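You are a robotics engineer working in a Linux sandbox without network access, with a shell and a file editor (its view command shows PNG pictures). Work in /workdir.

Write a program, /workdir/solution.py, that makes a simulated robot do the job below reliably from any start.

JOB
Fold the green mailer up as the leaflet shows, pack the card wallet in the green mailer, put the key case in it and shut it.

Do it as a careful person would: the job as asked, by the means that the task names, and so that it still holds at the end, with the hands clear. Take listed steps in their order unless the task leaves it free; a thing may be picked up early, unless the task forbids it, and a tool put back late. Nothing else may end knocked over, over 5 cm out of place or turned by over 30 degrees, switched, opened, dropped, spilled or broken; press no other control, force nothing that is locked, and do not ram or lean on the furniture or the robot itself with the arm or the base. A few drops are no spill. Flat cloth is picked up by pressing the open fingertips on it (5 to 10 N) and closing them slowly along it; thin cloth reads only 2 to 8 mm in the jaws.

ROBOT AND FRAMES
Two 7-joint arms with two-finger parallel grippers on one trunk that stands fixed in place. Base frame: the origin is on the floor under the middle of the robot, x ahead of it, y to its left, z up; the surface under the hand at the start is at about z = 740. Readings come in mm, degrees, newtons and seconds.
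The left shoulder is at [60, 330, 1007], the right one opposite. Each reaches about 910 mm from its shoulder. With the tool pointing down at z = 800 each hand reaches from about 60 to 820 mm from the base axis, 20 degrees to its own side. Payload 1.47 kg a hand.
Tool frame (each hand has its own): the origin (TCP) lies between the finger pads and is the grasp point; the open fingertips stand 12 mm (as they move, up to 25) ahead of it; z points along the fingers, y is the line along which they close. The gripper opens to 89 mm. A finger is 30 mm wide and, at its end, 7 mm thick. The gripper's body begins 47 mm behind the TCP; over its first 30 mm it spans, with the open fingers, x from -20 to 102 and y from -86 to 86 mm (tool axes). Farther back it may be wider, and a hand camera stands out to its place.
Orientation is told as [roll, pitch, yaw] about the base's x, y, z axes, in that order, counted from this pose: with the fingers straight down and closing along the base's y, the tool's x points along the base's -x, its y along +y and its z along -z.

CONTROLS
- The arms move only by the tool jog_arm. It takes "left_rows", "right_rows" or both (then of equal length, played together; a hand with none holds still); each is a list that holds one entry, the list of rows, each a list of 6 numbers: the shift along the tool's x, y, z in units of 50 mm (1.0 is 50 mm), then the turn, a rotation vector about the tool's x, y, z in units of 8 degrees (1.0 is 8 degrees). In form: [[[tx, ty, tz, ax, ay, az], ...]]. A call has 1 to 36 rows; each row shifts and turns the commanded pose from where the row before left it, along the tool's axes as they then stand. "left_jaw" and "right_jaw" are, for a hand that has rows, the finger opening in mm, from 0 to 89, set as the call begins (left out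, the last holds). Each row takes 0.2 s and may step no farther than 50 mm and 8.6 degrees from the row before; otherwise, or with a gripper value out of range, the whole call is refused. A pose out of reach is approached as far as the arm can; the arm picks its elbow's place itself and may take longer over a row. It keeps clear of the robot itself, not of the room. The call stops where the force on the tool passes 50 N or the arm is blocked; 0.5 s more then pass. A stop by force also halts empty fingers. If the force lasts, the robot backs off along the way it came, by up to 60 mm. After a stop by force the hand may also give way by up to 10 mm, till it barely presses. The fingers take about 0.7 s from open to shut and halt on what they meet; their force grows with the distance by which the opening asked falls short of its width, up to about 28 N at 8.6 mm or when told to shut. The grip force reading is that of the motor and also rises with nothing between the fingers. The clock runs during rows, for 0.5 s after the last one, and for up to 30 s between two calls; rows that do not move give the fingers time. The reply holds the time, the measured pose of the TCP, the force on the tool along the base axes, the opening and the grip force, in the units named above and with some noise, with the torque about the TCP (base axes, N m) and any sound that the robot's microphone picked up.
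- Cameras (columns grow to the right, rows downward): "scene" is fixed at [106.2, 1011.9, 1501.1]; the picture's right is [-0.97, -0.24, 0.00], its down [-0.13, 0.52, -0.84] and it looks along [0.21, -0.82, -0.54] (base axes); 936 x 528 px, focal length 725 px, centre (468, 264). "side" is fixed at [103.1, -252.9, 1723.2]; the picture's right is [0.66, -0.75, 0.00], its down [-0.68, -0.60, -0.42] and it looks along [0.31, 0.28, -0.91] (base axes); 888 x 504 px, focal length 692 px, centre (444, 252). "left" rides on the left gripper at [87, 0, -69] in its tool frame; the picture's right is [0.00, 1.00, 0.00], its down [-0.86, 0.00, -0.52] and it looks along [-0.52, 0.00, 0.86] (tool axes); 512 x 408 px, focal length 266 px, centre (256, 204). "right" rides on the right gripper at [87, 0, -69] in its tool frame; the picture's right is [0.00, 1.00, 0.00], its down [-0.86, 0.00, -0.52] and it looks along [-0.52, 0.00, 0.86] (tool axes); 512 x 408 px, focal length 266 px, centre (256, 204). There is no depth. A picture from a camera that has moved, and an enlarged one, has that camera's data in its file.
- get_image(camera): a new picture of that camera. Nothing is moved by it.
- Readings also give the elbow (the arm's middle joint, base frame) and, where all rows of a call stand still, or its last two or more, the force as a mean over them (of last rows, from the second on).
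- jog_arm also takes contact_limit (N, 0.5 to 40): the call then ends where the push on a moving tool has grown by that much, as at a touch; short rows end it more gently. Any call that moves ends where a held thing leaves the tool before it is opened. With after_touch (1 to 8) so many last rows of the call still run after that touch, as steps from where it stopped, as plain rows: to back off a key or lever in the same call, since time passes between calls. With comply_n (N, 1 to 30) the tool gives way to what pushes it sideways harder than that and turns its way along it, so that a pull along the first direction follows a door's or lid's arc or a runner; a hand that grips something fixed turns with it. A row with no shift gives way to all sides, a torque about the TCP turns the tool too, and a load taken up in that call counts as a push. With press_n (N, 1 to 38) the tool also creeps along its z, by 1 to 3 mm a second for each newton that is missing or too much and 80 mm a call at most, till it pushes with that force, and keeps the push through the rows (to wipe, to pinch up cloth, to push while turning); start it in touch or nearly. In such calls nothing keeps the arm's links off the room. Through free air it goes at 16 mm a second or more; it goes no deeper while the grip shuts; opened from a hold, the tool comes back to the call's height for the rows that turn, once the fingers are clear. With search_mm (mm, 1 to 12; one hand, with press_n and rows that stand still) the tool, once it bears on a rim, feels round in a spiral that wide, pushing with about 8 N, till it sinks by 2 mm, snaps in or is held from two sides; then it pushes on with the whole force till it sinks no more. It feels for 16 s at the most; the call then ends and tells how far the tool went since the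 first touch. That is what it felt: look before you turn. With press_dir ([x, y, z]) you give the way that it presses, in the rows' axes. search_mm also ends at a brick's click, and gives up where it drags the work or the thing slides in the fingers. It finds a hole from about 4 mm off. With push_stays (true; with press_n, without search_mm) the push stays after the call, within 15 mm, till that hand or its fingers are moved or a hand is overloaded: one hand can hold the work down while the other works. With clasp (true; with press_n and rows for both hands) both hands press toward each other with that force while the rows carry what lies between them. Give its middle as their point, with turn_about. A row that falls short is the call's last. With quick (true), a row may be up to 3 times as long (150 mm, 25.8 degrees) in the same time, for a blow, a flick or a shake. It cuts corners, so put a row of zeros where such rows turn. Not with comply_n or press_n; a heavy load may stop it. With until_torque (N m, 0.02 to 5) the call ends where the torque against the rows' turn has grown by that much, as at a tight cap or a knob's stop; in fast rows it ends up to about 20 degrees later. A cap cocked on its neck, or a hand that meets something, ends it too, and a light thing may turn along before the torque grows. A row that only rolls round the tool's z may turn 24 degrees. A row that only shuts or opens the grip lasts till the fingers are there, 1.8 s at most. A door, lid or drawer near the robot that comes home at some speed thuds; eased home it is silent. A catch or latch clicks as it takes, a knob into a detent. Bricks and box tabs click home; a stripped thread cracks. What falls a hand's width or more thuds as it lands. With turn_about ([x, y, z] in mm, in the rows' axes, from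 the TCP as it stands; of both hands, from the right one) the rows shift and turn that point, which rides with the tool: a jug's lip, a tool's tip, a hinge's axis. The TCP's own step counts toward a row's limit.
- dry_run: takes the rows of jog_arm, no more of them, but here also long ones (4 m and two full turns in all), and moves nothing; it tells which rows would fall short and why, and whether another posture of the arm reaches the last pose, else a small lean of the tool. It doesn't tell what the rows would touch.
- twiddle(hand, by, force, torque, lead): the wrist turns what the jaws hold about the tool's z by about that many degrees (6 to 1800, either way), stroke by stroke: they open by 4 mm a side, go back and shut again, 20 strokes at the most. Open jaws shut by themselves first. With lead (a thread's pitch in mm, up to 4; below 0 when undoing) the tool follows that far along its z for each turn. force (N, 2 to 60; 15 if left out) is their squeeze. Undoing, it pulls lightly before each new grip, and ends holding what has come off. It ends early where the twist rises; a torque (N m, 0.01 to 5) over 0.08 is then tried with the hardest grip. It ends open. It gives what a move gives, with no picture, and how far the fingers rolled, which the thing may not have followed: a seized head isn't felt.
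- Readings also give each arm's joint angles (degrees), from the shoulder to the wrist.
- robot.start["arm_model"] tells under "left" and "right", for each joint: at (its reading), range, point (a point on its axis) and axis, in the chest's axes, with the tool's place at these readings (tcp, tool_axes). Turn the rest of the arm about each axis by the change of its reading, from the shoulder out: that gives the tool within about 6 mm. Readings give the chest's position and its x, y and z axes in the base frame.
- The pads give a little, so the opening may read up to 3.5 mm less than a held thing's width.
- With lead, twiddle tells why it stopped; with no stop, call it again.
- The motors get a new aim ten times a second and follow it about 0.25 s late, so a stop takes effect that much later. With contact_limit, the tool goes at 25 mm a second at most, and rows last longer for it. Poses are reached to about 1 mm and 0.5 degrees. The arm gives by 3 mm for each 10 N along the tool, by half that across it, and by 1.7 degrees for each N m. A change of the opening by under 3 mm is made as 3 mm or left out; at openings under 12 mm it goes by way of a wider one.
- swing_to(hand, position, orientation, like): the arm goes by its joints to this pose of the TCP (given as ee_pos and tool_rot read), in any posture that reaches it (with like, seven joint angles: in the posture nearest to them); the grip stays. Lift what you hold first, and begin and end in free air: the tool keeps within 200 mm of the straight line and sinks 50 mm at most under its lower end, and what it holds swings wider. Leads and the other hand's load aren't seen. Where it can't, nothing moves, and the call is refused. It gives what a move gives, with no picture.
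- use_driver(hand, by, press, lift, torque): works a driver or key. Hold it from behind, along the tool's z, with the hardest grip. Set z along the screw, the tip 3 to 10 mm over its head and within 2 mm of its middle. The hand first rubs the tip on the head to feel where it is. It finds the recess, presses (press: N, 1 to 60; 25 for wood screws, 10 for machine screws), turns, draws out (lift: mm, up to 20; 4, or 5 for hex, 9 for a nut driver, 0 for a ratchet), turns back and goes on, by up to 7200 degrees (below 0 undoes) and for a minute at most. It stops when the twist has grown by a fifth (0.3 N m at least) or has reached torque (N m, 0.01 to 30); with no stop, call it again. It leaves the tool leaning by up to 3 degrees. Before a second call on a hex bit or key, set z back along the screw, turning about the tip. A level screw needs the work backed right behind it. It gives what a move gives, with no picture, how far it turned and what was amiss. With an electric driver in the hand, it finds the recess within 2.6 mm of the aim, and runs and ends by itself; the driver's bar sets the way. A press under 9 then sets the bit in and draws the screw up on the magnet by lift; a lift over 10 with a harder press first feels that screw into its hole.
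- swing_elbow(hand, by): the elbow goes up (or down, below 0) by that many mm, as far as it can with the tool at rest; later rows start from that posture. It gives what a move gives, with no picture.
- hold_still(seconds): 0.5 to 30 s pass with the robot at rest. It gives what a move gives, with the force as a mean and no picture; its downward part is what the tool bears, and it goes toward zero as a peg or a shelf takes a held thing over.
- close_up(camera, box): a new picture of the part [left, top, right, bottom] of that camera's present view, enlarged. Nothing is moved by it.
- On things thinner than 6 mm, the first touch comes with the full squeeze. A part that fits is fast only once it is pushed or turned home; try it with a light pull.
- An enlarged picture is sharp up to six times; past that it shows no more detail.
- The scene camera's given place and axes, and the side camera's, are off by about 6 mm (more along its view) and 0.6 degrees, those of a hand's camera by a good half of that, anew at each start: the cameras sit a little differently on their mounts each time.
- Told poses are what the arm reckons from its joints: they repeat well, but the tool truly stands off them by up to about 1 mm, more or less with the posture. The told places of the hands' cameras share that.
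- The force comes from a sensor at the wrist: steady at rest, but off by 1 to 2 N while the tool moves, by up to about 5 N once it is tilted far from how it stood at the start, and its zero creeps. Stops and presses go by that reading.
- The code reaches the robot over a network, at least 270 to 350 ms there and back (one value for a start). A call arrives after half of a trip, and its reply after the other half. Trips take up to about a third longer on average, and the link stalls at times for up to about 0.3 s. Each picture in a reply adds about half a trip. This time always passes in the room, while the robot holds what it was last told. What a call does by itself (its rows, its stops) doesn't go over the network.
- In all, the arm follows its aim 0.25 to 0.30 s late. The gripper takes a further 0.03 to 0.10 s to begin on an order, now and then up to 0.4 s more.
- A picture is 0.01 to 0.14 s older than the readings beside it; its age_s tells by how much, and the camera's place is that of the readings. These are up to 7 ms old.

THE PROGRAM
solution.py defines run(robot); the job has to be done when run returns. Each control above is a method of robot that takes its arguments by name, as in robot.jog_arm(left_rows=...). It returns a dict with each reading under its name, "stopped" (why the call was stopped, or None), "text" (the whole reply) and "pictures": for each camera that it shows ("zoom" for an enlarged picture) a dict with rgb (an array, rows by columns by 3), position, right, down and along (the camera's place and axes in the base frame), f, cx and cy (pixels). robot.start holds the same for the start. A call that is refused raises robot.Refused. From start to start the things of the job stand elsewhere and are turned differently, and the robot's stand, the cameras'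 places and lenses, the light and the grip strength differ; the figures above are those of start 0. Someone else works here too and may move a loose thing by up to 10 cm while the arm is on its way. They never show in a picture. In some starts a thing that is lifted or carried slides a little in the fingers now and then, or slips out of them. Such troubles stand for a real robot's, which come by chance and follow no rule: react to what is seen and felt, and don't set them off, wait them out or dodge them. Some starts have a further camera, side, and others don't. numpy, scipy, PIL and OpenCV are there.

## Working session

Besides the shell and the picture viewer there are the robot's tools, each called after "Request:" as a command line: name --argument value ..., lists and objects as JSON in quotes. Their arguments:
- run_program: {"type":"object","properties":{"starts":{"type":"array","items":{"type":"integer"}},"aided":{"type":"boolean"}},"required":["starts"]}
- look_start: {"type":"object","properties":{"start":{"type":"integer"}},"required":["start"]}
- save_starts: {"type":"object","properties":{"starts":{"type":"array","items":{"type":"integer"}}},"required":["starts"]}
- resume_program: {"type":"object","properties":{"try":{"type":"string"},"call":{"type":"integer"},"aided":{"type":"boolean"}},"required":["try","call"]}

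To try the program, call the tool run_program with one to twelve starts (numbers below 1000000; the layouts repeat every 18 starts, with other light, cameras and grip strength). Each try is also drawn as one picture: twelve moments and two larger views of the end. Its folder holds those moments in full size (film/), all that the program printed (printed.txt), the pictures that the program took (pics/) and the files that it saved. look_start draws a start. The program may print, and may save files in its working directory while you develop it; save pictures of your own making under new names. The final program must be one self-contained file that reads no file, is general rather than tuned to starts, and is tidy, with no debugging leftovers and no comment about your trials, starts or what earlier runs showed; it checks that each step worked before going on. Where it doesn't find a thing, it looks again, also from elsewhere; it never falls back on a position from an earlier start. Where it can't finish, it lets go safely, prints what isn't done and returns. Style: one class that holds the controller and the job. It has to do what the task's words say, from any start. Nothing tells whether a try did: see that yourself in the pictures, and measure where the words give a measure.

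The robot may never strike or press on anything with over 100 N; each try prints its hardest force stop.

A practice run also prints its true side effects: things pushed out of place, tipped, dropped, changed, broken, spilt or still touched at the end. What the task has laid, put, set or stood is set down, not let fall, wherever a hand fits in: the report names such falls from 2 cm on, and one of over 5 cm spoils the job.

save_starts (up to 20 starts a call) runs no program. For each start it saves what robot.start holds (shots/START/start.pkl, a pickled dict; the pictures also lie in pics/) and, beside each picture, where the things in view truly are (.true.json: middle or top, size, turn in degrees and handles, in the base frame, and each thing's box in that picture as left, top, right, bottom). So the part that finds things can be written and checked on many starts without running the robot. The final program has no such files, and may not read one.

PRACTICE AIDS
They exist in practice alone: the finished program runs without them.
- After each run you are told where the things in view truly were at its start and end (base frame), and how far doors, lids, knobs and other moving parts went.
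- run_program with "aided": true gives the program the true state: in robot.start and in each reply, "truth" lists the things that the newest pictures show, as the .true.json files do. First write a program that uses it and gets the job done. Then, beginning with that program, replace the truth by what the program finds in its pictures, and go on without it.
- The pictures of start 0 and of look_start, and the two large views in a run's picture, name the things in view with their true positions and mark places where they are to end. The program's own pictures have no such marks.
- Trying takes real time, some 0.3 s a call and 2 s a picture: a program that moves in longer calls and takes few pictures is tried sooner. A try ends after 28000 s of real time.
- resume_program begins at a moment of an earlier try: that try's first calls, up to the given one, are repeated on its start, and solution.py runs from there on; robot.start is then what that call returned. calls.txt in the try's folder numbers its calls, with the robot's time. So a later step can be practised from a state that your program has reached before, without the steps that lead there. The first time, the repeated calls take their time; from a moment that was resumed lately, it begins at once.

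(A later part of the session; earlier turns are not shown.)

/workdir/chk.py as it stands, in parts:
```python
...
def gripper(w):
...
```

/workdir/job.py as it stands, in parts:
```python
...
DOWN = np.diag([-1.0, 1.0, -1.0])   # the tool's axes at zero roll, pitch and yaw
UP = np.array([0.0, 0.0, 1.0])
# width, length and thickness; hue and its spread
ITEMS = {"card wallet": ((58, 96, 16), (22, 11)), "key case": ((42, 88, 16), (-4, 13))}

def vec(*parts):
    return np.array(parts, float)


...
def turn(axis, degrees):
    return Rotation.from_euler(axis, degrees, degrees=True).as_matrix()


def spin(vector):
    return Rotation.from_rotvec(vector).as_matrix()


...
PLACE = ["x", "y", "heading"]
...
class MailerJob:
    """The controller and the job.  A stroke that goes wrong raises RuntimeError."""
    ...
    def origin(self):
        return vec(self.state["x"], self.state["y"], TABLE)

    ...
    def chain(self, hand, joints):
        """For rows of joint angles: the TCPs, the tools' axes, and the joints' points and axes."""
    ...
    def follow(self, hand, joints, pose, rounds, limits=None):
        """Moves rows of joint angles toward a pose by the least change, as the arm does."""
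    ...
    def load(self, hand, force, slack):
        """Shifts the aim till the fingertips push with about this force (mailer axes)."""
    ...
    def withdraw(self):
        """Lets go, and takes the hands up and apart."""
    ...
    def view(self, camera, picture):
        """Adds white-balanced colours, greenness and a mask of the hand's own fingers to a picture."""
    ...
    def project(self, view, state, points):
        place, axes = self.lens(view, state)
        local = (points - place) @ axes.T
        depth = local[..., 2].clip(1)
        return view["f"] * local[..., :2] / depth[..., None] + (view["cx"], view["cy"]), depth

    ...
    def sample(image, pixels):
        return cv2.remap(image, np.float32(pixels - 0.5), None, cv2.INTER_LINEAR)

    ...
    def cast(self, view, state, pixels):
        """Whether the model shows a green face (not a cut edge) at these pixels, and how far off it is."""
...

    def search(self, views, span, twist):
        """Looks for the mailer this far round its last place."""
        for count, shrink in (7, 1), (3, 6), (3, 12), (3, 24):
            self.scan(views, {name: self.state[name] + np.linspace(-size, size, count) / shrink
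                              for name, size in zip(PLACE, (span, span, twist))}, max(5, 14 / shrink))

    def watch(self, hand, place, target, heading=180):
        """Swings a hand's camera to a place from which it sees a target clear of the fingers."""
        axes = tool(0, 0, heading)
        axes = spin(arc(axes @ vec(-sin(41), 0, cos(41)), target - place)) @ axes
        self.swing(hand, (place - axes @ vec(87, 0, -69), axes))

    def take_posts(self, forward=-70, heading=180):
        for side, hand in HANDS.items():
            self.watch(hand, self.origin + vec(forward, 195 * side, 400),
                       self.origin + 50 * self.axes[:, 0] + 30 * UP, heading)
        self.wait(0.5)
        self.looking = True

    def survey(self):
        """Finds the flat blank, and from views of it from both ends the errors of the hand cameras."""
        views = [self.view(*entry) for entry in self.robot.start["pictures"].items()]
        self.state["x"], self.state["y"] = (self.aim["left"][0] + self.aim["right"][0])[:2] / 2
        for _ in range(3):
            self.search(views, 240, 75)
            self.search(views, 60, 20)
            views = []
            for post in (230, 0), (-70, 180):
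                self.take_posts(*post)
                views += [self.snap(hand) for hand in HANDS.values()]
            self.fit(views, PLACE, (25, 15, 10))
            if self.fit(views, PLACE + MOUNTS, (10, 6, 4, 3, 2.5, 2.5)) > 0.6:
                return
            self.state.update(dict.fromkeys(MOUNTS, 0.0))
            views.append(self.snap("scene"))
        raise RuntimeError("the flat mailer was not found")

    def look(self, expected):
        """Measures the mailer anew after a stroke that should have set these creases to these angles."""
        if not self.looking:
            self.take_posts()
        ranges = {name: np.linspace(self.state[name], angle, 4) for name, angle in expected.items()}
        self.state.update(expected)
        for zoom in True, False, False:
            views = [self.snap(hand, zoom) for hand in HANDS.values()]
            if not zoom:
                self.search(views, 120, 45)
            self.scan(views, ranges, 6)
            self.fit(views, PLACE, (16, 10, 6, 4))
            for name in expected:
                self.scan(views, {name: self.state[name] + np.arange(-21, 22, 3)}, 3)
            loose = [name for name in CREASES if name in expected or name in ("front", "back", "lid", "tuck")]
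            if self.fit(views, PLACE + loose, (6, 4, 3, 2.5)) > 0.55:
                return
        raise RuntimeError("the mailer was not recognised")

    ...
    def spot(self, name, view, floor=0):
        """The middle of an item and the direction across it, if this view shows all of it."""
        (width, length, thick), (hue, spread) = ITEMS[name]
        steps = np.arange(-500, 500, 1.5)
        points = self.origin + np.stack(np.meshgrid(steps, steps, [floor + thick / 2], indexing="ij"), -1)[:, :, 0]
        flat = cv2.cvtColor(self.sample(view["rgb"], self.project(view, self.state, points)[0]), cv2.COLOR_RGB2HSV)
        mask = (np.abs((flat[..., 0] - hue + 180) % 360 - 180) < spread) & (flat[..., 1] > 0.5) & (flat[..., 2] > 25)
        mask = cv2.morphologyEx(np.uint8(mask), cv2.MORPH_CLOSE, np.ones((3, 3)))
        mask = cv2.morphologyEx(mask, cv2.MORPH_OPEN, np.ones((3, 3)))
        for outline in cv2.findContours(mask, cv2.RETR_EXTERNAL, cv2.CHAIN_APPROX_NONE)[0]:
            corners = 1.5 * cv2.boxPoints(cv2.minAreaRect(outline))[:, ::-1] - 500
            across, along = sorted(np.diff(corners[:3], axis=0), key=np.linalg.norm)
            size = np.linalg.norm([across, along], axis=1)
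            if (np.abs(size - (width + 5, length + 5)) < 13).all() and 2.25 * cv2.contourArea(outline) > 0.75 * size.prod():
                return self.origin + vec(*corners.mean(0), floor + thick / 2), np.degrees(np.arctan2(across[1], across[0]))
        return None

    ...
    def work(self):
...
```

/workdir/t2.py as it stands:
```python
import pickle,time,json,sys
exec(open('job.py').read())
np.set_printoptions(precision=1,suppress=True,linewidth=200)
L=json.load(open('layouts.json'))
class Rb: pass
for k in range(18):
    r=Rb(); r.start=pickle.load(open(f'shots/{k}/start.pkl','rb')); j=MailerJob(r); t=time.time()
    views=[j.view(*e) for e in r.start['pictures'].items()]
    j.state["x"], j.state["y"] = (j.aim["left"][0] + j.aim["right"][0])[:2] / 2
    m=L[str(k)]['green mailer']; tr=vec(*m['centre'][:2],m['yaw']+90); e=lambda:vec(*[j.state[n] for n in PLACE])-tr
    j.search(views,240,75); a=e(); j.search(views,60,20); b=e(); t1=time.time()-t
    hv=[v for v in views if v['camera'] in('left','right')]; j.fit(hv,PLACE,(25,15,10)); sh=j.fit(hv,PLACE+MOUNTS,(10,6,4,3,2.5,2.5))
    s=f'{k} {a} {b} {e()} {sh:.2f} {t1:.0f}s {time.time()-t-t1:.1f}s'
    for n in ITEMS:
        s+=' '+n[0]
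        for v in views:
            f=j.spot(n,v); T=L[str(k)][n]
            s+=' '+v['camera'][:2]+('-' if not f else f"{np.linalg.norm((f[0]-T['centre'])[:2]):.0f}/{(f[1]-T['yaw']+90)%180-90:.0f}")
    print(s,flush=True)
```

```bash
cd /workdir && cat lg.sh mont.py; ls runs | tail -5; ls runs/$(ls runs | tail -1); ls shots/0 shots/0/pics; python3 - <<'E'
import json
L=json.load(open('layouts.json'))
for k in range(18):
    d=L[str(k)]; m=d['green mailer']
    print(k,[round(x) for x in m['centre'][:2]],round(m['yaw']+90),'W',[round(x) for x in d['card wallet']['centre'][:2]],round(d['card wallet']['yaw']),'K',[round(x) for x in d['key case']['centre'][:2]],round(d['key case']['yaw']), d['card wallet']['size'], d['key case']['size'])
E
```

```text
#!/bin/bash
cat $(ls -d /workdir/runs/* | tail -1)/log.txt | grep -v -E "^[0-9]+ (over|swing|hold|press) |posture [a-z]+ 0.0" | sed -E 's/ +/ /g; s/\[ /[/g; s/\. / /g; s/\.\]/]/g' | sed -E 's/ (lw|rw|T|lbe|rbe)-?[12]\b//g' | cut -c1-${1:-200}
import sys
from PIL import Image
def mont(fs,out='/tmp/a.png',cols=3,w=None):
    ims=[Image.open(f).convert('RGB') for f in fs]
    if w: ims=[i.resize((w,int(i.size[1]*w/i.size[0])),Image.LANCZOS) for i in ims]
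    W=max(i.size[0] for i in ims); H=max(i.size[1] for i in ims)
    M=Image.new('RGB',(W*min(cols,len(ims)),H*((len(ims)+cols-1)//cols)))
    for k,i in enumerate(ims): M.paste(i,((k%cols)*W,(k//cols)*H))
    M.save(out)
if __name__=='__main__':
    mont(sys.argv[3:],cols=int(sys.argv[1]),w=int(sys.argv[2]) or None)
042_start13
043_start13
044_start13
045_start13
046_start13
calls.txt
data.txt
film
film.png
log.txt
pics
printed.txt
solution.py
shots/0:
pics
start.pkl

shots/0/pics:
000_left.json
000_left.png
000_left.true.json
000_right.json
000_right.png
000_right.true.json
000_scene.json
000_scene.png
000_scene.true.json
000_side.json
000_side.png
000_side.true.json
0 [333, -56] 30 W [410, 237] 119 K [569, -315] -119 [58.0, 96.0, 16.0] [42.0, 88.0, 16.0]
1 [362, -48] -27 W [584, 105] 68 K [422, -352] 87 [58.0, 96.0, 16.0] [42.0, 88.0, 16.0]
2 [367, 10] -33 W [290, 297] -24 K [307, -258] 104 [58.0, 96.0, 16.0] [42.0, 88.0, 16.0]
3 [373, -58] 22 W [485, 215] -97 K [608, -229] -134 [58.0, 96.0, 16.0] [42.0, 88.0, 16.0]
4 [361, 86] -31 W [323, 343] -179 K [548, -201] -126 [58.0, 96.0, 16.0] [42.0, 88.0, 16.0]
5 [435, 107] 21 W [518, 353] -97 K [485, -150] -65 [58.0, 96.0, 16.0] [42.0, 88.0, 16.0]
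6 [318, -7] 4 W [538, 250] -118 K [476, -215] 104 [58.0, 96.0, 16.0] [42.0, 88.0, 16.0]
7 [451, -2] 22 W [558, 241] -172 K [622, -242] 48 [58.0, 96.0, 16.0] [42.0, 88.0, 16.0]
8 [338, -3] -12 W [589, 237] 137 K [339, -270] -30 [58.0, 96.0, 16.0] [42.0, 88.0, 16.0]
9 [379, -17] 8 W [428, 242] -52 K [421, -318] 10 [58.0, 96.0, 16.0] [42.0, 88.0, 16.0]
10 [362, -4] 21 W [374, 323] -90 K [427, -245] 87 [58.0, 96.0, 16.0] [42.0, 88.0, 16.0]
11 [359, 15] 3 W [308, 282] 128 K [400, -258] -178 [58.0, 96.0, 16.0] [42.0, 88.0, 16.0]
12 [315, -13] -19 W [462, 236] -93 K [316, -259] 99 [58.0, 96.0, 16.0] [42.0, 88.0, 16.0]
13 [447, 29] 0 W [654, 285] 105 K [582, -198] -7 [58.0, 96.0, 16.0] [42.0, 88.0, 16.0]
14 [418, -25] -13 W [575, 176] 4 K [648, -266] -94 [58.0, 96.0, 16.0] [42.0, 88.0, 16.0]
15 [319, -57] 18 W [446, 218] -164 K [332, -326] 24 [58.0, 96.0, 16.0] [42.0, 88.0, 16.0]
16 [433, 20] -15 W [582, 304] 17 K [452, -232] -95 [58.0, 96.0, 16.0] [42.0, 88.0, 16.0]
17 [478, 4] 37 W [590, 270] 20 K [545, -246] 28 [58.0, 96.0, 16.0] [42.0, 88.0, 16.0]
```

```bash
cd /workdir && python3 mont.py 3 600 shots/0/pics/000_left.png shots/0/pics/000_right.png shots/0/pics/000_scene.png shots/5/pics/000_left.png shots/5/pics/000_right.png shots/5/pics/000_scene.png
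```

```text
(no output)
```

View /tmp/a.png

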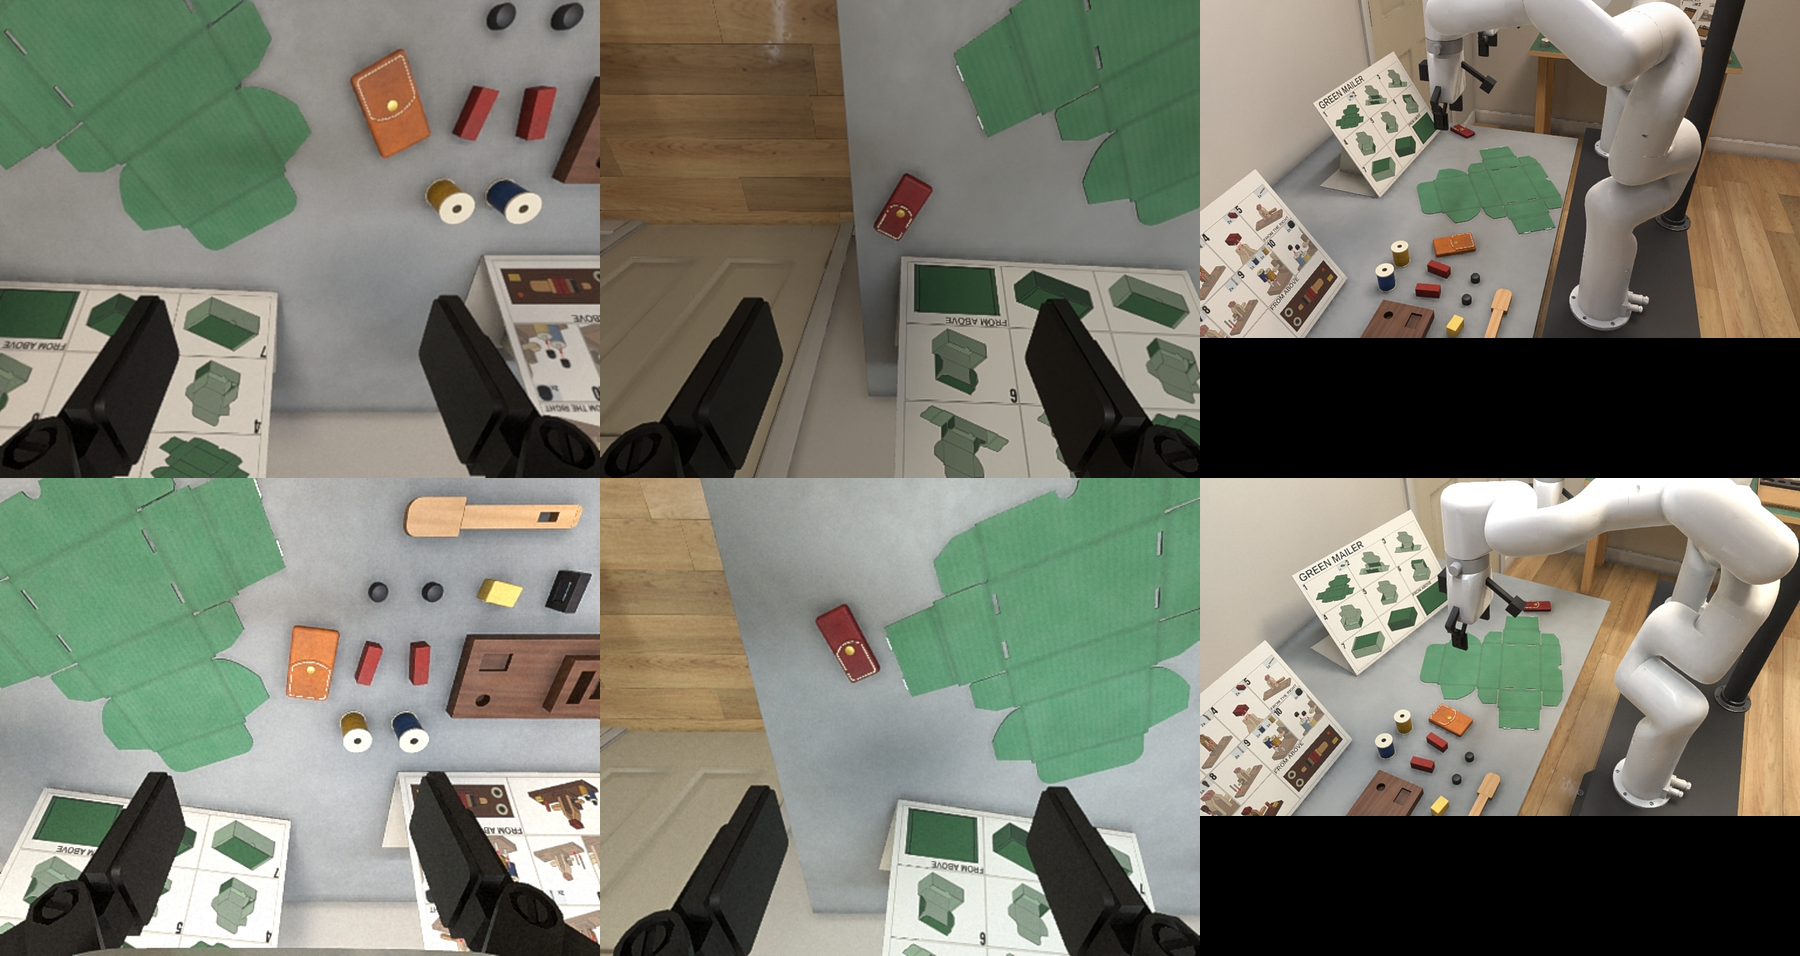

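```bash
cd /workdir && cat > t4.py <<'E'
import pickle,time,json,sys
exec(open('job.py').read())
np.set_printoptions(precision=2,suppress=True,linewidth=200)
L=json.load(open('layouts.json'))
class Rb: pass
rows=[]
for name,cam in (('key case','right'),('card wallet','left'),('key case','scene')):
  tiles=[];masks=[]
  for k in range(18):
    r=Rb(); r.start=pickle.load(open(f'shots/{k}/start.pkl','rb')); j=MailerJob(r)
    v=j.view(cam,r.start['pictures'][cam]); T=L[str(k)][name]
    steps=np.arange(-66,66,1.5)
    pts=vec(*T['centre'][:2],740)+np.stack(np.meshgrid(steps,steps,[8],indexing='ij'),-1)[:,:,0]
    im=j.sample(v['rgb'],j.project(v,j.state,pts)[0]); flat=cv2.cvtColor(im,cv2.COLOR_RGB2HSV)
    (w,l,t),(hue,spread)=ITEMS[name]
    mask=(np.abs((flat[...,0]-hue+180)%360-180)<spread)&(flat[...,1]>.5)&(flat[...,2]>25)
    tiles.append(im.clip(0,255)); masks.append(np.dstack([mask*255]*3))
    c=flat[36:52,36:52].reshape(-1,3); c[:,0]=(c[:,0]+180)%360-180
    if cam!='scene': print(name,k,np.percentile(c,[10,50,90],axis=0).T.ravel())
  rows+=[np.hstack(tiles),np.hstack(masks)]
from PIL import Image
Image.fromarray(np.uint8(np.vstack(rows))).save('/tmp/a.png')
E
python3 t4.py
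```

```text
key case 0 [ -1.57   4.83  35.38   0.39   0.58   0.62  82.61  91.46 127.63]
key case 1 [  0.38   5.32  33.68   0.44   0.6    0.64 103.21 109.87 162.98]
key case 2 [  0.     0.    14.52   0.     0.     0.53   0.     0.   127.87]
key case 3 [  1.08   7.66  32.8    0.35   0.57   0.62  99.33 116.02 156.44]
key case 4 [ -0.03   6.46  30.44   0.32   0.59   0.62  95.61 107.23 143.07]
key case 5 [ -0.5    2.27  33.96   0.37   0.57   0.6  117.51 127.25 181.51]
key case 6 [ -2.     4.55  43.27   0.23   0.45   0.49 130.76 134.96 216.27]
key case 7 [  1.4    8.05  36.29   0.36   0.59   0.66  87.35  95.5  149.09]
key case 8 [  0.     0.    12.93   0.     0.     0.47   0.     0.   144.29]
key case 9 [  1.18  10.61  34.98   0.43   0.65   0.7   66.49  69.78 109.36]
key case 10 [  0.22   8.93  35.92   0.35   0.59   0.64  95.44 102.04 152.95]
key case 11 [ -0.21   6.27  39.52   0.39   0.6    0.65  75.98  85.82 143.28]
key case 12 [ -0.54   0.54  30.89   0.     0.49   0.56   0.   122.64 190.87]
key case 13 [ -0.17   7.66  40.45   0.33   0.54   0.6  118.52 127.97 193.43]
key case 14 [ -0.37   5.15  32.35   0.38   0.61   0.66  91.27 107.53 149.39]
key case 15 [0. 0. 0. 0. 0. 0. 0. 0. 0.]
key case 16 [  0.26   6.28  36.13   0.39   0.59   0.63 125.15 138.93 185.74]
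key case 17 [ -0.17   4.38  34.53   0.42   0.59   0.64 124.98 132.28 191.87]
card wallet 0 [ 20.59  21.62  40.86   0.43   0.6    0.63 160.67 167.36 211.28]
card wallet 1 [ 22.38  23.38  34.33   0.57   0.67   0.69 196.89 201.03 218.01]
card wallet 2 [ 19.43  20.22  40.54   0.49   0.6    0.64 144.38 152.93 210.46]
card wallet 3 [ 22.11  22.67  33.54   0.47   0.64   0.66 195.25 208.64 221.08]
card wallet 4 [ 20.82  21.85  40.9    0.44   0.62   0.65 159.38 165.69 212.86]
card wallet 5 [ 22.18  23.3   38.27   0.41   0.6    0.64 214.83 226.8  241.6 ]
card wallet 6 [ 22.3   23.21  34.49   0.53   0.65   0.69 162.26 170.24 185.34]
card wallet 7 [ 23.15  23.64  35.3    0.47   0.63   0.67 197.57 207.31 218.67]
card wallet 8 [ 22.18  22.81  35.51   0.59   0.68   0.7  127.99 133.22 149.4 ]
card wallet 9 [0. 0. 0. 0. 0. 0. 0. 0. 0.]
card wallet 10 [ 19.25  20.12  47.8    0.39   0.59   0.62 167.33 174.39 237.85]
card wallet 11 [ 19.96  21.09  44.41   0.41   0.6    0.63 156.2  163.06 223.95]
card wallet 12 [ 20.01  20.77  25.75   0.55   0.64   0.66 141.76 154.66 169.37]
card wallet 13 [ 22.43  23.06  36.01   0.64   0.69   0.71 164.13 168.44 178.17]
card wallet 14 [ 23.21  23.66  36.91   0.53   0.69   0.71 164.77 171.51 188.36]
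card wallet 15 [ 21.05  22.06  38.08   0.49   0.65   0.69 131.38 136.72 162.51]
card wallet 16 [ 22.34  23.98  34.8    0.5    0.67   0.71 152.22 160.18 177.71]
card wallet 17 [ 22.19  23.19  31.75   0.55   0.68   0.7  142.66 154.67 170.82]
```

View /tmp/a.png

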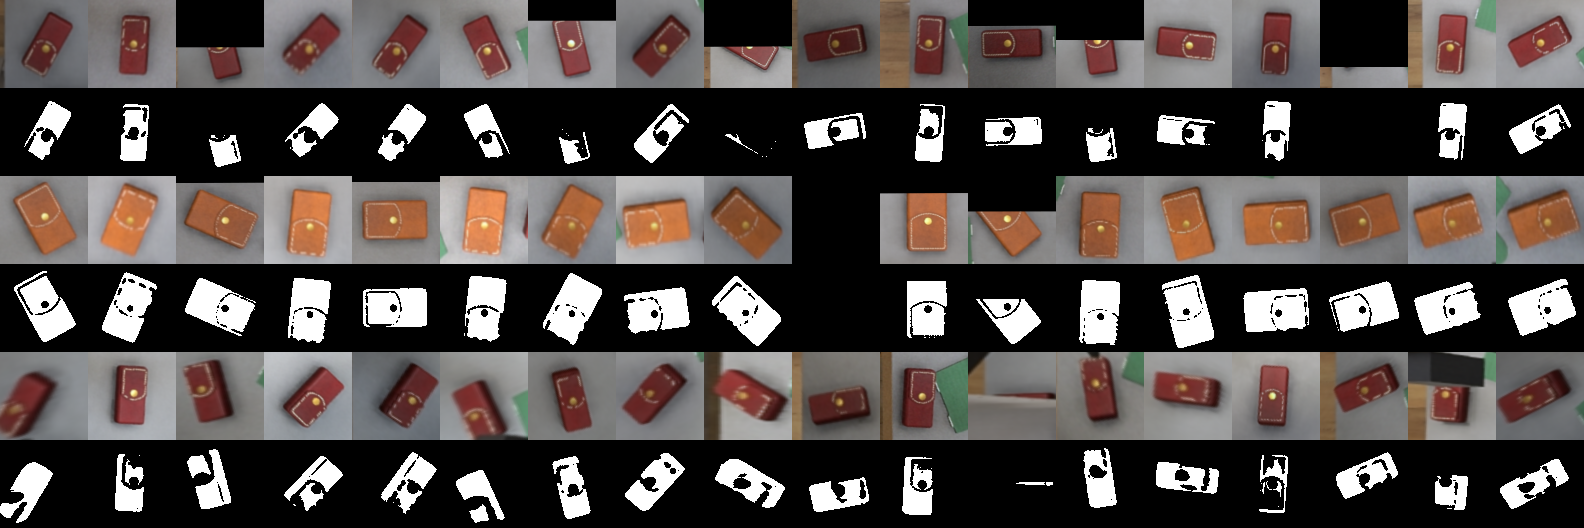

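```bash
cd /workdir && python3 - <<'E'
s=open('job.py').read()
a=s.index('    def search(self, views, span, twist):'); b=s.index('    def watch(')
s=s[:a]+'''    def ground(self, view, steps, height=0):
        """The pixels of a level square grid round the mailer."""
        points = self.origin + np.stack(np.meshgrid(steps, steps, [height], indexing="ij"), -1)[:, :, 0]
        return self.project(view, self.state, points)[0]

    def search(self, views, twist):
        """Slides the model's silhouette over the pictures, laid flat on the table, at many headings."""
        wide, near = np.arange(-600, 601, 6), np.arange(-288, 289, 6)
        maps = [self.sample((view["card"] - 0.6) * view["free"], self.ground(view, wide)) for view in views]
        rays = [self.ground(view, near).reshape(-1, 2) for view in views]
        headings = self.state["heading"] + np.arange(-twist, twist + 1, 5)
        scores = np.array([sum(
            cv2.matchTemplate(worth, np.float32(self.cast(view, {**self.state, "heading": heading}, pixels)[0])
                              .reshape(len(near), -1), cv2.TM_CCORR)
            for view, worth, pixels in zip(views, maps, rays)) for heading in headings])
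        best, *cells = np.unravel_index(scores.argmax(), scores.shape)
        self.state.update(zip(PLACE, [*(self.origin[:2] + wide[cells] - near[0]), headings[best]]))

'''+s[b:]
s=s.replace('''            self.search(views, 240, 75)
            self.search(views, 60, 20)
''','''            self.search(views, 180)
''')
s=s.replace('''                self.search(views, 120, 45)
''','''                self.search(views, 45)
                self.search(views, 15)
''')
s=s.replace('''        steps = np.arange(-500, 500, 1.5)
        points = self.origin + np.stack(np.meshgrid(steps, steps, [floor + thick / 2], indexing="ij"), -1)[:, :, 0]
        flat = cv2.cvtColor(self.sample(view["rgb"], self.project(view, self.state, points)[0]), cv2.COLOR_RGB2HSV)
        mask = (np.abs((flat[..., 0] - hue + 180) % 360 - 180) < spread) & (flat[..., 1] > 0.5) & (flat[..., 2] > 25)
        mask = cv2.morphologyEx(np.uint8(mask), cv2.MORPH_CLOSE, np.ones((3, 3)))
        mask = cv2.morphologyEx(mask, cv2.MORPH_OPEN, np.ones((3, 3)))
''','''        pixels = self.ground(view, np.arange(-500, 500, 1.5), floor + thick / 2)
        flat = cv2.cvtColor(self.sample(view["rgb"], pixels), cv2.COLOR_RGB2HSV)
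        mask = (np.abs((flat[..., 0] - hue + 180) % 360 - 180) < spread) & (flat[..., 1] > 0.33) & (flat[..., 2] > 25)
        for step, size in (cv2.MORPH_OPEN, 2), (cv2.MORPH_CLOSE, 7), (cv2.MORPH_OPEN, 9):     # bridges the stitching
            mask = cv2.morphologyEx(np.uint8(mask), step, cv2.getStructuringElement(cv2.MORPH_ELLIPSE, (size, size)))
''')
s=s.replace('(cv2.MORPH_OPEN, 2), (cv2.MORPH_CLOSE, 7)','(cv2.MORPH_OPEN, 3), (cv2.MORPH_CLOSE, 9)')
s=s.replace('(22, 11)), "key case": ((42, 88, 16), (-4, 13))','(23, 10)), "key case": ((42, 88, 16), (0, 13))')
open('job.py','w').write(s)
t=open('t2.py').read()
t=t.replace('j.search(views,240,75); a=e(); j.search(views,60,20); b=e();','j.search(views,180); a=e(); b="";')
open('t2.py','w').write(t)
E
python3 t2.py
```

```text
0 [ 0.1 -2.6  0. ]  [-2.4  2.4 -0.1] 0.82 2s 0.1s c sc21/-0 ri- le5/-0 si1/-0 k sc32/-2 ri4/-1 le- si3/-1
1 [-3.2 -5.2  2. ]  [ 4.7 -1.7 -0.1] 0.83 1s 0.1s c sc7/-1 ri8/-1 le6/-0 si- k sc5/3 ri4/-1 le- si-
2 [-7.4 -6.9  3. ]  [ 3.1 -1.6  0.7] 0.85 2s 0.1s c sc13/0 ri- le2/0 si- k sc19/1 ri- le- si2/0
3 [-7.2  6.3 -2. ]  [ 3.6  6.  -0.4] 0.85 2s 0.1s c sc6/1 ri- le8/1 si- k sc8/-1 ri5/-1 le6/-1 si9/-1
4 [-3.2  0.1  1. ]  [ 1.  -0.8  0. ] 0.86 2s 0.1s c sc25/1 ri- le3/-1 si1/-1 k sc19/0 ri4/-0 le- si-
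5 [ 1.6  1.7 -1. ]  [ 2.8  1.8 -0.3] 0.85 1s 0.1s c sc18/1 ri- le4/-0 si1/1 k sc24/0 ri1/0 le- si1/2
6 [-4.4 -0.2  1. ]  [ 2.3 -1.2 -0.2] 0.87 1s 0.1s c sc7/1 ri- le3/0 si5/-0 k sc5/0 ri6/-1 le- si7/-1
7 [ 0.7  0.6 -2. ]  [ 4.5 -2.1 -0.2] 0.80 1s 0.1s c sc4/-1 ri- le6/0 si6/-0 k sc10/-1 ri6/-1 le- si4/-1
8 [ 0.4  3.9 -3. ]  [ 3.  -2.7  0. ] 0.82 1s 0.1s c sc7/0 ri- le2/0 si9/-1 k sc3/-1 ri- le- si4/0
9 [ 1.   5.8 -3. ]  [ 0.8  0.2 -0.5] 0.78 1s 0.1s c sc- ri- le- si4/-1 k sc15/-1 ri0/0 le- si2/0
10 [-4.6 -1.4 -1. ]  [-0.   6.3 -0.3] 0.81 2s 0.1s c sc15/0 ri- le- si- k sc10/-0 ri5/-2 le- si-
11 [ 0.1  2.1 -3. ]  [ 2.9 -3.9 -0.3] 0.83 2s 0.1s c sc16/0 ri- le- si10/1 k sc- ri4/-2 le- si7/-2
12 [ 0.9  5.2 -1. ]  [ 3.7 -2.6  0.1] 0.83 2s 0.1s c sc7/-0 ri- le6/0 si7/0 k sc10/-1 ri- le- si3/-1
13 [ 1.6 -4.6  0. ]  [1.6 0.4 0.3] 0.84 1s 0.1s c sc6/-0 ri- le3/0 si10/1 k sc11/0 ri4/1 le- si-
14 [ 2.7  4.2 -2. ]  [ 3.8 -1.   0.3] 0.83 1s 0.1s c sc7/-0 ri- le4/-0 si7/0 k sc5/1 ri6/1 le- si-
15 [-4.4 -5.1  2. ]  [ 0.9  1.  -0.1] 0.81 1s 0.1s c sc8/-0 ri- le5/0 si4/0 k sc13/-0 ri- le- si2/-0
16 [0.1 2.  0. ]  [ 3.8 -4.4  0.6] 0.81 1s 0.1s c sc3/-1 ri- le4/0 si- k sc- ri6/1 le- si-
17 [-6.1  3.4 -2. ]  [-3.3  2.3  0.1] 0.84 1s 0.1s c sc3/-0 ri- le4/-0 si- k sc10/-1 ri3/-0 le- si-
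```

```bash
cd /workdir && cat chk.py; python3 - <<'E'
import json
L=json.load(open('layouts.json'))
for n,t in L['0'].items(): print(n,{k:v for k,v in t.items() if k not in('name','box')})
E
ls runs/046_start13/pics | head; head -5 runs/046_start13/calls.txt | cut -c1-300; cat runs/046_start13/printed.txt | head -20
```

```text
exec(open('/workdir/lib.py').read()); exec(open('/workdir/model.py').read())
import cv2
from scipy.spatial import cKDTree
def boxpts(lo,hi,st=4):
    g=np.stack(np.meshgrid(*[np.linspace(a,b,max(2,int((b-a)/st)+1)) for a,b in zip(lo,hi)]),-1).reshape(-1,3)
    return g[((g==np.array(lo))|(g==np.array(hi))).any(1)]
def link(a,b,r,x):
    return np.array([(xx,a[0]+(b[0]-a[0])*t+r*cs(k),a[1]+(b[1]-a[1])*t+r*sn(k)) for t in np.linspace(0,1,8) for k in range(0,360,45) for xx in np.linspace(-x,x,5)])
_G={}
def gripper(w):
    w=round(w)
    if w in _G: return _G[w]
    a=ahead(w); h=w/2; P={}; t=5.3 if w<3 else 7; bul=np.interp(w,[0,48,89],[51,71,85]); bz=np.interp(w,[0,48,89],[-42,-56,-69])
    m=lambda p:np.vstack([p,p*[1,-1,1]])
    P['tip']=m(boxpts((-15,h,a-15),(15,h+t,a),2.5)); P['fing']=m(boxpts((-15,h,a-40),(15,h+13,a-15),3))
    P['link']=m(np.vstack([link((h+11,a-44),(h+27,a-62),7,13),link((h+27,a-62),(bul-6,bz),6,8),link((bul-6,bz),(40,-88),6,8)]))
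    P['body']=np.vstack([boxpts((-23,-50,-70),(27,50,-46),5),[(np.interp(z,[-148,-70],[37,29])*np.sign(cs(k))*abs(cs(k))**.6,np.interp(z,[-148,-70],[45,50])*np.sign(sn(k))*abs(sn(k))**.6,z) for k in range(0,360,8) for z in range(-148,-70,6)],[(38*cs(k),38*sn(k),z) for k in range(0,360,12) for z in range(-260,-148,8)]])
    P['block']=boxpts((-55,-16,-121),(-30,16,-79),5)
    P['cam']=np.vstack([boxpts((72,-14,-102),(108,14,-64),7),[(x,0,-122+(x-35)*.65) for x in range(35,80,4)]])
    _G[w]=P; return P
def clear(pose,w,ang,skip=()):
    p,Q=pose; out=[]; Fr=frames(ang)
    for part,G in gripper(w).items():
        X=G@Q.T+p; out.append((X[:,2].min(),part,'table'))
        for n,(A,t) in Fr.items():
            Y=(X-t)@A; poly=np.array(PANELS[n][3]); b=np.roll(poly,-1,0); e=b-poly
            k=np.abs(Y[:,2])<40
            if not k.any(): continue
            Y=Y[k]; d=Y[:,None,:2]-poly; s=np.clip((d*e).sum(-1)/np.maximum((e*e).sum(-1),1e-9),0,1); de=np.linalg.norm(d-s[...,None]*e,axis=-1).min(1)
            ins=(((poly[:,1]>Y[:,None,1])!=(b[:,1]>Y[:,None,1]))&(Y[:,None,0]<poly[:,0]+e[:,0]*(Y[:,None,1]-poly[:,1])/np.where(e[:,1]==0,1e-9,e[:,1]))).sum(1)%2==1
            dist=np.hypot(np.where(ins,0,de),np.maximum(np.abs(Y[:,2])-1.5,0)).min()
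            if dist<1 and ins.any(): z=Y[ins,2]; dist=-max(0,min(z.max(),-z.min())+1.5)
            out.append((dist,part,n))
    return sorted(o for o in out if o[1:] not in skip and o[2] not in skip)
def show(pose,w,ang,skip=(),lim=8,other=None):
    t=' '.join(f'{a}-{b}:{d:.0f}' for d,a,b in clear(pose,w,ang,skip) if d<lim)
    if other:
        X=np.vstack(list(gripper(w).values()))@pose[1].T+pose[0]; Y=np.vstack(list(gripper(other[1]).values()))@other[0][1].T+other[0][0]
        t+=f' | hands {cKDTree(X).query(Y)[0].min():.0f}'
    return t
def tp(p,Q,w=0,off=None): return np.array(p,float)-Q@(V(0,0,ahead(w)) if off is None else np.array(off,float)),Q
green mailer {'centre': [333.0, -56.0, 741.0], 'size': [181.0, 108.0, 3.0], 'yaw': -60.0, 'tilt': 0, 'foot_top_z': [740.0, 743.0]}
card wallet {'centre': [410.0, 237.0, 748.0], 'size': [58.0, 96.0, 16.0], 'yaw': 119.0, 'tilt': 0, 'foot_top_z': [740.0, 756.0]}
green mailer inside {'top': [337.0, -54.0, 743.0], 'size': [137.0, 81.0], 'yaw': -60.0}
key case {'centre': [569.0, -315.0, 748.0], 'size': [42.0, 88.0, 16.0], 'yaw': -119.0, 'tilt': 0, 'foot_top_z': [740.0, 756.0]}
green mailer left lid wing {'centre': [426.0, 114.0, 741.0], 'handles': [[426.0, 136.0, 741.0]], 'moves': 'turns', 'axis': [0.87, 0.5, 0.0], 'pivot': [435.0, 94.0, 741.0], 'now': 0.0, 'shut_open': [90.0, 0.0]}
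green mailer left back ear {'centre': [349.0, 81.0, 741.0], 'handles': [[336.0, 95.0, 741.0]], 'moves': 'turns', 'axis': [0.87, 0.5, 0.0], 'pivot': [362.0, 62.0, 741.0], 'now': 0.0, 'shut_open': [90.0, 0.0]}
green mailer lid {'centre': [476.0, 26.0, 741.0], 'moves': 'turns', 'axis': [0.5, -0.87, 0.0], 'pivot': [430.0, 0.0, 741.0], 'now': -0.0, 'shut_open': [90.0, 0.0]}
green mailer tuck flap {'centre': [543.0, 65.0, 741.0], 'handles': [[559.0, 73.0, 741.0]], 'moves': 'turns', 'axis': [0.5, -0.87, 0.0], 'pivot': [521.0, 52.0, 741.0], 'now': -0.0, 'shut_open': [90.0, 0.0]}
green mailer right inner wall {'centre': [425.0, -215.0, 741.0], 'handles': [[435.0, -233.0, 741.0]], 'moves': 'turns', 'axis': [-0.87, -0.5, 0.0], 'pivot': [410.0, -191.0, 741.0], 'now': 0.0, 'shut_open': [90.0, 0.0]}
thread reel {'centre': [510.0, 315.0, 764.0], 'size': [38.0, 38.0, 49.0], 'yaw': -90.0, 'tilt': 0, 'foot_top_z': [740.0, 789.0]}
green mailer back wall {'centre': [405.0, -14.0, 741.0], 'moves': 'turns', 'axis': [0.5, -0.87, 0.0], 'pivot': [380.0, -29.0, 741.0], 'now': -0.0, 'shut_open': [90.0, 0.0]}
green mailer right wall top {'centre': [409.0, -188.0, 741.0], 'moves': 'turns', 'axis': [-0.87, -0.5, 0.0], 'pivot': [407.0, -185.0, 741.0], 'now': 0.0, 'shut_open': [90.0, 0.0]}
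leather jaw cover {'centre': [415.0, 325.0, 751.0], 'size': [18.0, 51.0, 23.0], 'yaw': -102.0, 'tilt': 0, 'foot_top_z': [740.0, 763.0]}
green mailer right outer wall {'centre': [393.0, -160.0, 741.0], 'moves': 'turns', 'axis': [-0.87, -0.5, 0.0], 'pivot': [378.0, -134.0, 741.0], 'now': -0.0, 'shut_open': [90.0, 0.0]}
green mailer left outer wall {'centre': [274.0, 49.0, 741.0], 'moves': 'turns', 'axis': [0.87, 0.5, 0.0], 'pivot': [288.0, 23.0, 741.0], 'now': -0.0, 'shut_open': [90.0, 0.0]}
green mailer left wall top {'centre': [257.0, 77.0, 741.0], 'moves': 'turns', 'axis': [0.87, 0.5, 0.0], 'pivot': [259.0, 74.0, 741.0], 'now': 0.0, 'shut_open': [90.0, 0.0]}
300_zoom.json
300_zoom.png
313_zoom.json
313_zoom.png
320_zoom.json
320_zoom.png
327_zoom.json
327_zoom.png
329_zoom.json
329_zoom.png
1 2.7 s swing_to
2 5.4 s swing_to
3 7.7 s swing_to
4 12.2 s swing_to
5 14.2 s jog_arm
```

```bash
cd /workdir && python3 - <<'E'
import pickle
s=pickle.load(open('shots/0/start.pkl','rb'))
print(s.keys()); print(s['text'][:1500]); print(s['arm_model']['left'])
print({k:(v if k!='rgb' else v.shape) for k,v in s['pictures']['left'].items()})
E
grep -h -E "STOP|TXT" runs/04[2-6]*/log.txt runs/03*/log.txt | sed -E 's/.*(STOP|TXT)/\1/' | cut -c1-200 | sed -E 's/\|\|.*//' | sort | uniq -c | sort -rn | head -30
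```

```text
dict_keys(['stopped', 'text', 't', 'left_ee_pos', 'left_tool_rot', 'left_wrist_force', 'left_ft_torque', 'left_width', 'left_grip_force', 'left_joint angles', 'left_elbow', 'right_ee_pos', 'right_tool_rot', 'right_wrist_force', 'right_ft_torque', 'right_width', 'right_grip_force', 'right_joint angles', 'right_elbow', 'chest position', 'chest axes', 'pictures', 'arm_model'])
t: 0.0
left_ee_pos: [441.7, 137.8, 1039.5]
left_tool_rot: [0.0, 0.1, 0.1]
left_wrist_force: [0.0, 0.0, 0.0]
left_ft_torque: [0.0, 0.0, 0.0]
left_width: 88.7
left_grip_force: 0.0
left_joint angles: [44.7, -10.4, -16.4, 115.6, -3.0, 74.5, -150.6]
left_elbow: [68.0, 343.1, 1304.0]
right_ee_pos: [476.5, -315.0, 1048.7]
right_tool_rot: [0.1, 0.0, 0.1]
right_wrist_force: [0.0, 0.0, 0.0]
right_ft_torque: [0.0, 0.0, 0.0]
right_width: 88.7
right_grip_force: 0.0
right_joint angles: [65.7, -22.9, -53.5, 115.8, -18.5, 78.9, -161.9]
right_elbow: [63.9, -425.0, 1289.0]
chest position: [0.0, -0.0, 1006.9]
chest axes: [[1.0, 0.0004, 0.0], [-0.0004, 1.0, 0.0], [0.0, 0.0, 1.0]]
{'at': [44.67, -10.39, -16.44, 115.63, -2.98, 74.45, -150.61], 'range': [[-175.0, 175.0], [-116.0, 118.0], [-175.0, 175.0], [-3.0, 181.0], [-175.0, 175.0], [-95.0, 178.0], [-175.0, 175.0]], 'point': [[60.0, 330.0, 0.0], [60.0, 330.0, 0.0], [22.4, 367.1, 288.2], [68.1, 342.9, 297.3], [375.9, 174.8, 279.5], [375.9, 174.8, 279.5], [442.0, 137.6, 182.4]], 'axis': [[0.0, 0.0, -1.0], [0.7031, 0.7111, 0.0], [0.1282, -0.1268, -0.9836], [0.4764, 0.8778, -0.051], [-0.8397, 0.4714, 0.2696], [0.4893, 0.8721, -0.0009], [0.0019, 0.0, 1.0]], 'slides': [False, False, False, False, False, False, False], 'tcp': [441.7, 137.6, 32.6], 'tool_axes': [[-1.0, -0.0017, 0.0019], [-0.0017, 1.0, 0.0], [-0.0019, 0.0, -1.0]]}
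{'position': array([ 354.5,  137.9, 1110.1]), 'right': array([-2.6e-03,  1.0e+00, -1.0e-04]), 'down': array([0.8569, 0.0023, 0.5155]), 'along': array([ 0.5155,  0.0013, -0.8569]), 'f': 266.1, 'cx': 256.0, 'cy': 204.0, 'age_s': 0.018, 'rgb': (408, 512, 3)}
      3 TXT heard: click, click 
      3 STOP stopped in row 3 (left hand): the held thing left the tool; the commanded p 
      1 TXT left hand out of reach, approached as far as the arm can: row 3 (row 3: the arm is stretched; short by 24.0 mm and 0.0 degrees) 
      1 TXT heard: thud, thud 
      1 TXT heard: thud 
      1 STOP stopped in row 4 (left hand): the force on the tool passed its limit at 50  
      1 STOP stopped in row 3 (right hand): the held thing left the tool; the commanded  
      1 STOP stopped in row 2 (left hand): the held thing left the tool; the commanded p 
      1 STOP stopped in row 12 (right hand): the force on the tool changed by as much as 
      1 STOP stopped in row 12 (left hand): the force on the tool changed by as much as  
      1 STOP stopped in row 1 (right hand): the held thing left the tool; the commanded  
      1 STOP stopped in row 1 (left hand): the held thing left the tool; the commanded p 
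```

```bash
cd /workdir && cat > mock.py <<'E'
import pickle,json,sys,time,inspect
import numpy as np
from scipy.spatial import cKDTree
G={}; exec(open('chk.py').read(),G); gripper=G['gripper']
exec(open('job.py').read())
np.set_printoptions(precision=0,suppress=True,linewidth=200)
LAY=json.load(open('layouts.json'))
_C={}
def cloud(w):
    w=int(round(w/10)*10)
    if w not in _C: _C[w]=np.vstack(list(gripper(min(w,89)).values()))[::5]
    return _C[w]
class Refused(Exception): pass
class Rob:
    Refused=Refused
    def __init__(s,k):
        s.start=pickle.load(open(f'shots/{k}/start.pkl','rb')); s.r=dict(s.start); s.r.pop('pictures'); s.t=0; s.calls=0; s.reset()
    def reset(s): s.w=dict(room=99,miss=0,hands=999,arms=999,thing=(999,''),cost=0)
    def out(s,h):
        j=s.j; tcp,fr,pts,_=j.chain(h,np.array([s.r[h+'_joint angles']]))
        s.r[h+'_ee_pos']=s.cmd[h][0]; s.r[h+'_tool_rot']=Rotation.from_matrix(s.cmd[h][1]@DOWN).as_euler('xyz',degrees=True)
        s.pts[h]=np.vstack([np.linspace(pts[0,3],pts[0,5],8),np.linspace(pts[0,5],pts[0,6],3),np.linspace(pts[0,6],tcp[0]-130*fr[0,:,2],3)])
    def check(s):
        X={h:cloud(s.r[h+'_width'])@s.cmd[h][1].T+s.cmd[h][0] for h in s.cmd}
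        if np.linalg.norm(s.cmd['left'][0]-s.cmd['right'][0])<330: s.w['hands']=min(s.w['hands'],cKDTree(X['left']).query(X['right'],distance_upper_bound=60)[0].min())
        s.w['arms']=min(s.w['arms'],np.linalg.norm(s.pts['left'][:,None]-s.pts['right'],axis=2).min())
        for n,t in s.things.items():
            if n==s.skip: continue
            for h in X:
                Y=np.abs((X[h]-t['centre'])@turn('z',t['yaw']))-np.array(t['size'])/2
                d=np.linalg.norm(Y.clip(0),axis=1).min()
                if d<s.w['thing'][0]: s.w['thing']=(d,n)
    def step(s,h):
        q,m,_=s.j.follow(h,np.array([s.r[h+'_joint angles']]),s.cmd[h],4); lo,hi=np.transpose(s.start['arm_model'][h]['range'])
        s.r[h+'_joint angles']=q[0]; room=np.minimum(q[0]-lo,hi-q[0])
        if room.min()<s.w['room']: s.w['room']=room.min(); s.w['joint']=h[0]+str(room.argmin()+1)
        s.w['miss']=max(s.w['miss'],m[0]*200); s.out(h)
    def jog_arm(s,**k):
        s.calls+=1; hs=[h for h in s.cmd if h+'_rows' in k]; n=len(k[hs[0]+'_rows'][0]); assert 1<=n<=36 and all(len(k[h+'_rows'][0])==n for h in hs); s.t+=.2*n+.9
        for h in hs:
            if h+'_jaw' in k: assert 0<=k[h+'_jaw']<=89; s.r[h+'_width']=k[h+'_jaw']
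        for i in range(n):
            moved=False
            for h in hs:
                row=np.array(k[h+'_rows'][0][i]); assert np.linalg.norm(row[:3])<=1.0001 and np.linalg.norm(row[3:])*8<=8.6,row
                if np.abs(row).max()<1e-9: continue
                p,Q=s.cmd[h]; s.cmd[h]=(p+Q@row[:3]*50,Q@spin(np.radians(row[3:]*8))); s.step(h); moved=True
            if moved: s.check()
        return dict(s.r,text='heard: click',stopped=None)
    def swing_to(s,hand,position,orientation,like):
        s.calls+=1; s.t+=3; s.cmd[hand]=(np.array(position),turn('xyz',orientation)@DOWN); s.r[hand+'_joint angles']=like; s.step(hand); s.check()
        return dict(s.r)
    def hold_still(s,seconds): s.calls+=1; s.t+=seconds; return dict(s.r)
class M(MailerJob):
    def __init__(s,r,k):
        super().__init__(r); r.j=s; r.cmd=dict(s.aim); r.pts={}; [r.out(h) for h in r.cmd]; s.L=LAY[str(k)]; s.k=k
        r.things={n:dict(t) for n,t in s.L.items() if 'mailer' not in n and 'centre' in t and 'size' in t}; r.skip=None; s.out=[]
    def posture(s,h,p):
        c=super().posture(h,p); s.costs.append(c[0]); return c
    costs=[]
    def swing(s,hand,pose,joints=None):
        super().swing(hand,pose,joints)
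    def rep(s,what):
        w=s.robot.w; t=''
        if w['room']<6: t+=f" room{w['room']:.0f}({w['joint']})"
        if w['miss']>1: t+=f" miss{w['miss']:.0f}"
        if w['hands']<12: t+=f" hands{w['hands']:.0f}"
        if w['arms']<125: t+=f" arms{w['arms']:.0f}"
        if w['thing'][0]<4: t+=f" {w['thing'][1]}:{w['thing'][0]:.0f}"
        if t: s.out.append(f'{what}{s.side:+d}:{t}')
        s.robot.reset()
    def survey(s):
        m=s.L['green mailer']; s.state.update(x=m['centre'][0],y=m['centre'][1],heading=m['yaw']+90)
        for post in (230,0),(-70,180): s.take_posts(*post)
        s.rep('survey')
    def until(s,what,done,stroke,expected=None):
        stroke(); s.withdraw(); s.robot.skip=None; s.rep(getattr(stroke,'__name__',what).replace('<lambda>',what)); s.look(expected or {})
    def look(s,e):
        if not s.looking: s.take_posts()
        s.state.update(e); s.robot.t+=3; s.rep('look')
    def glance(s,*a): pass
    def snap(s,*a,**k): s.robot.calls+=1
    def spot(s,name,view,floor=0): t=s.robot.things[name]; return np.array(t['centre'],float),t['yaw']
    def carry(s,name,spot,heading):
        s.robot.skip=name; s.item=name; super().carry(name,spot,heading); t=s.robot.things[name]
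        t['centre']=s.origin+turn('z',s.state['heading'])@spot+8*UP; t['yaw']=s.state['heading']+heading
    def grip(s,hand,jaw,still=4):
        w=super().grip(hand,jaw,still); return 3 if jaw==0 else jaw+11 if s.robot.skip else w
def one(k):
    r=Rob(k); j=M(r,k); t=time.time(); j.work()
    return f"{k} th{j.state['heading']:.0f} x{j.state['x']:.0f} y{j.state['y']:.0f} t{r.t:.0f} calls{r.calls} cpu{time.time()-t:.0f} | "+' | '.join(j.out)
if __name__=='__main__':
    from multiprocessing import Pool
    for o in Pool(2).imap(one,[int(a) for a in sys.argv[1:]] or range(18)): print(o,flush=True)
E
OMP_NUM_THREADS=1 python3 mock.py 13 17 2>&1 | tail -20
```

```text
13 th0 x447 y29 t966 calls340 cpu9 | crease_front+1: hands5 arms123 | crease_back-1: hands6 | pack the key case-1: card wallet:3 | fold_wing-1: room-36(r7) | fold_wing+1: room-42(l7)
done: the mailer is folded, packed and shut
17 th37 x478 y4 t1045 calls372 cpu10 | crease_front+1: hands6 arms124 | crease_back+1: hands11 | fold_ears-1: miss23 | fold_ears+1: room6(l1) | roll_side-1: room6(r7) | pack the key case-1: card wallet:3 | fold_wing-1: room-7(r7) | fold_wing+1: room-22(l7)
```

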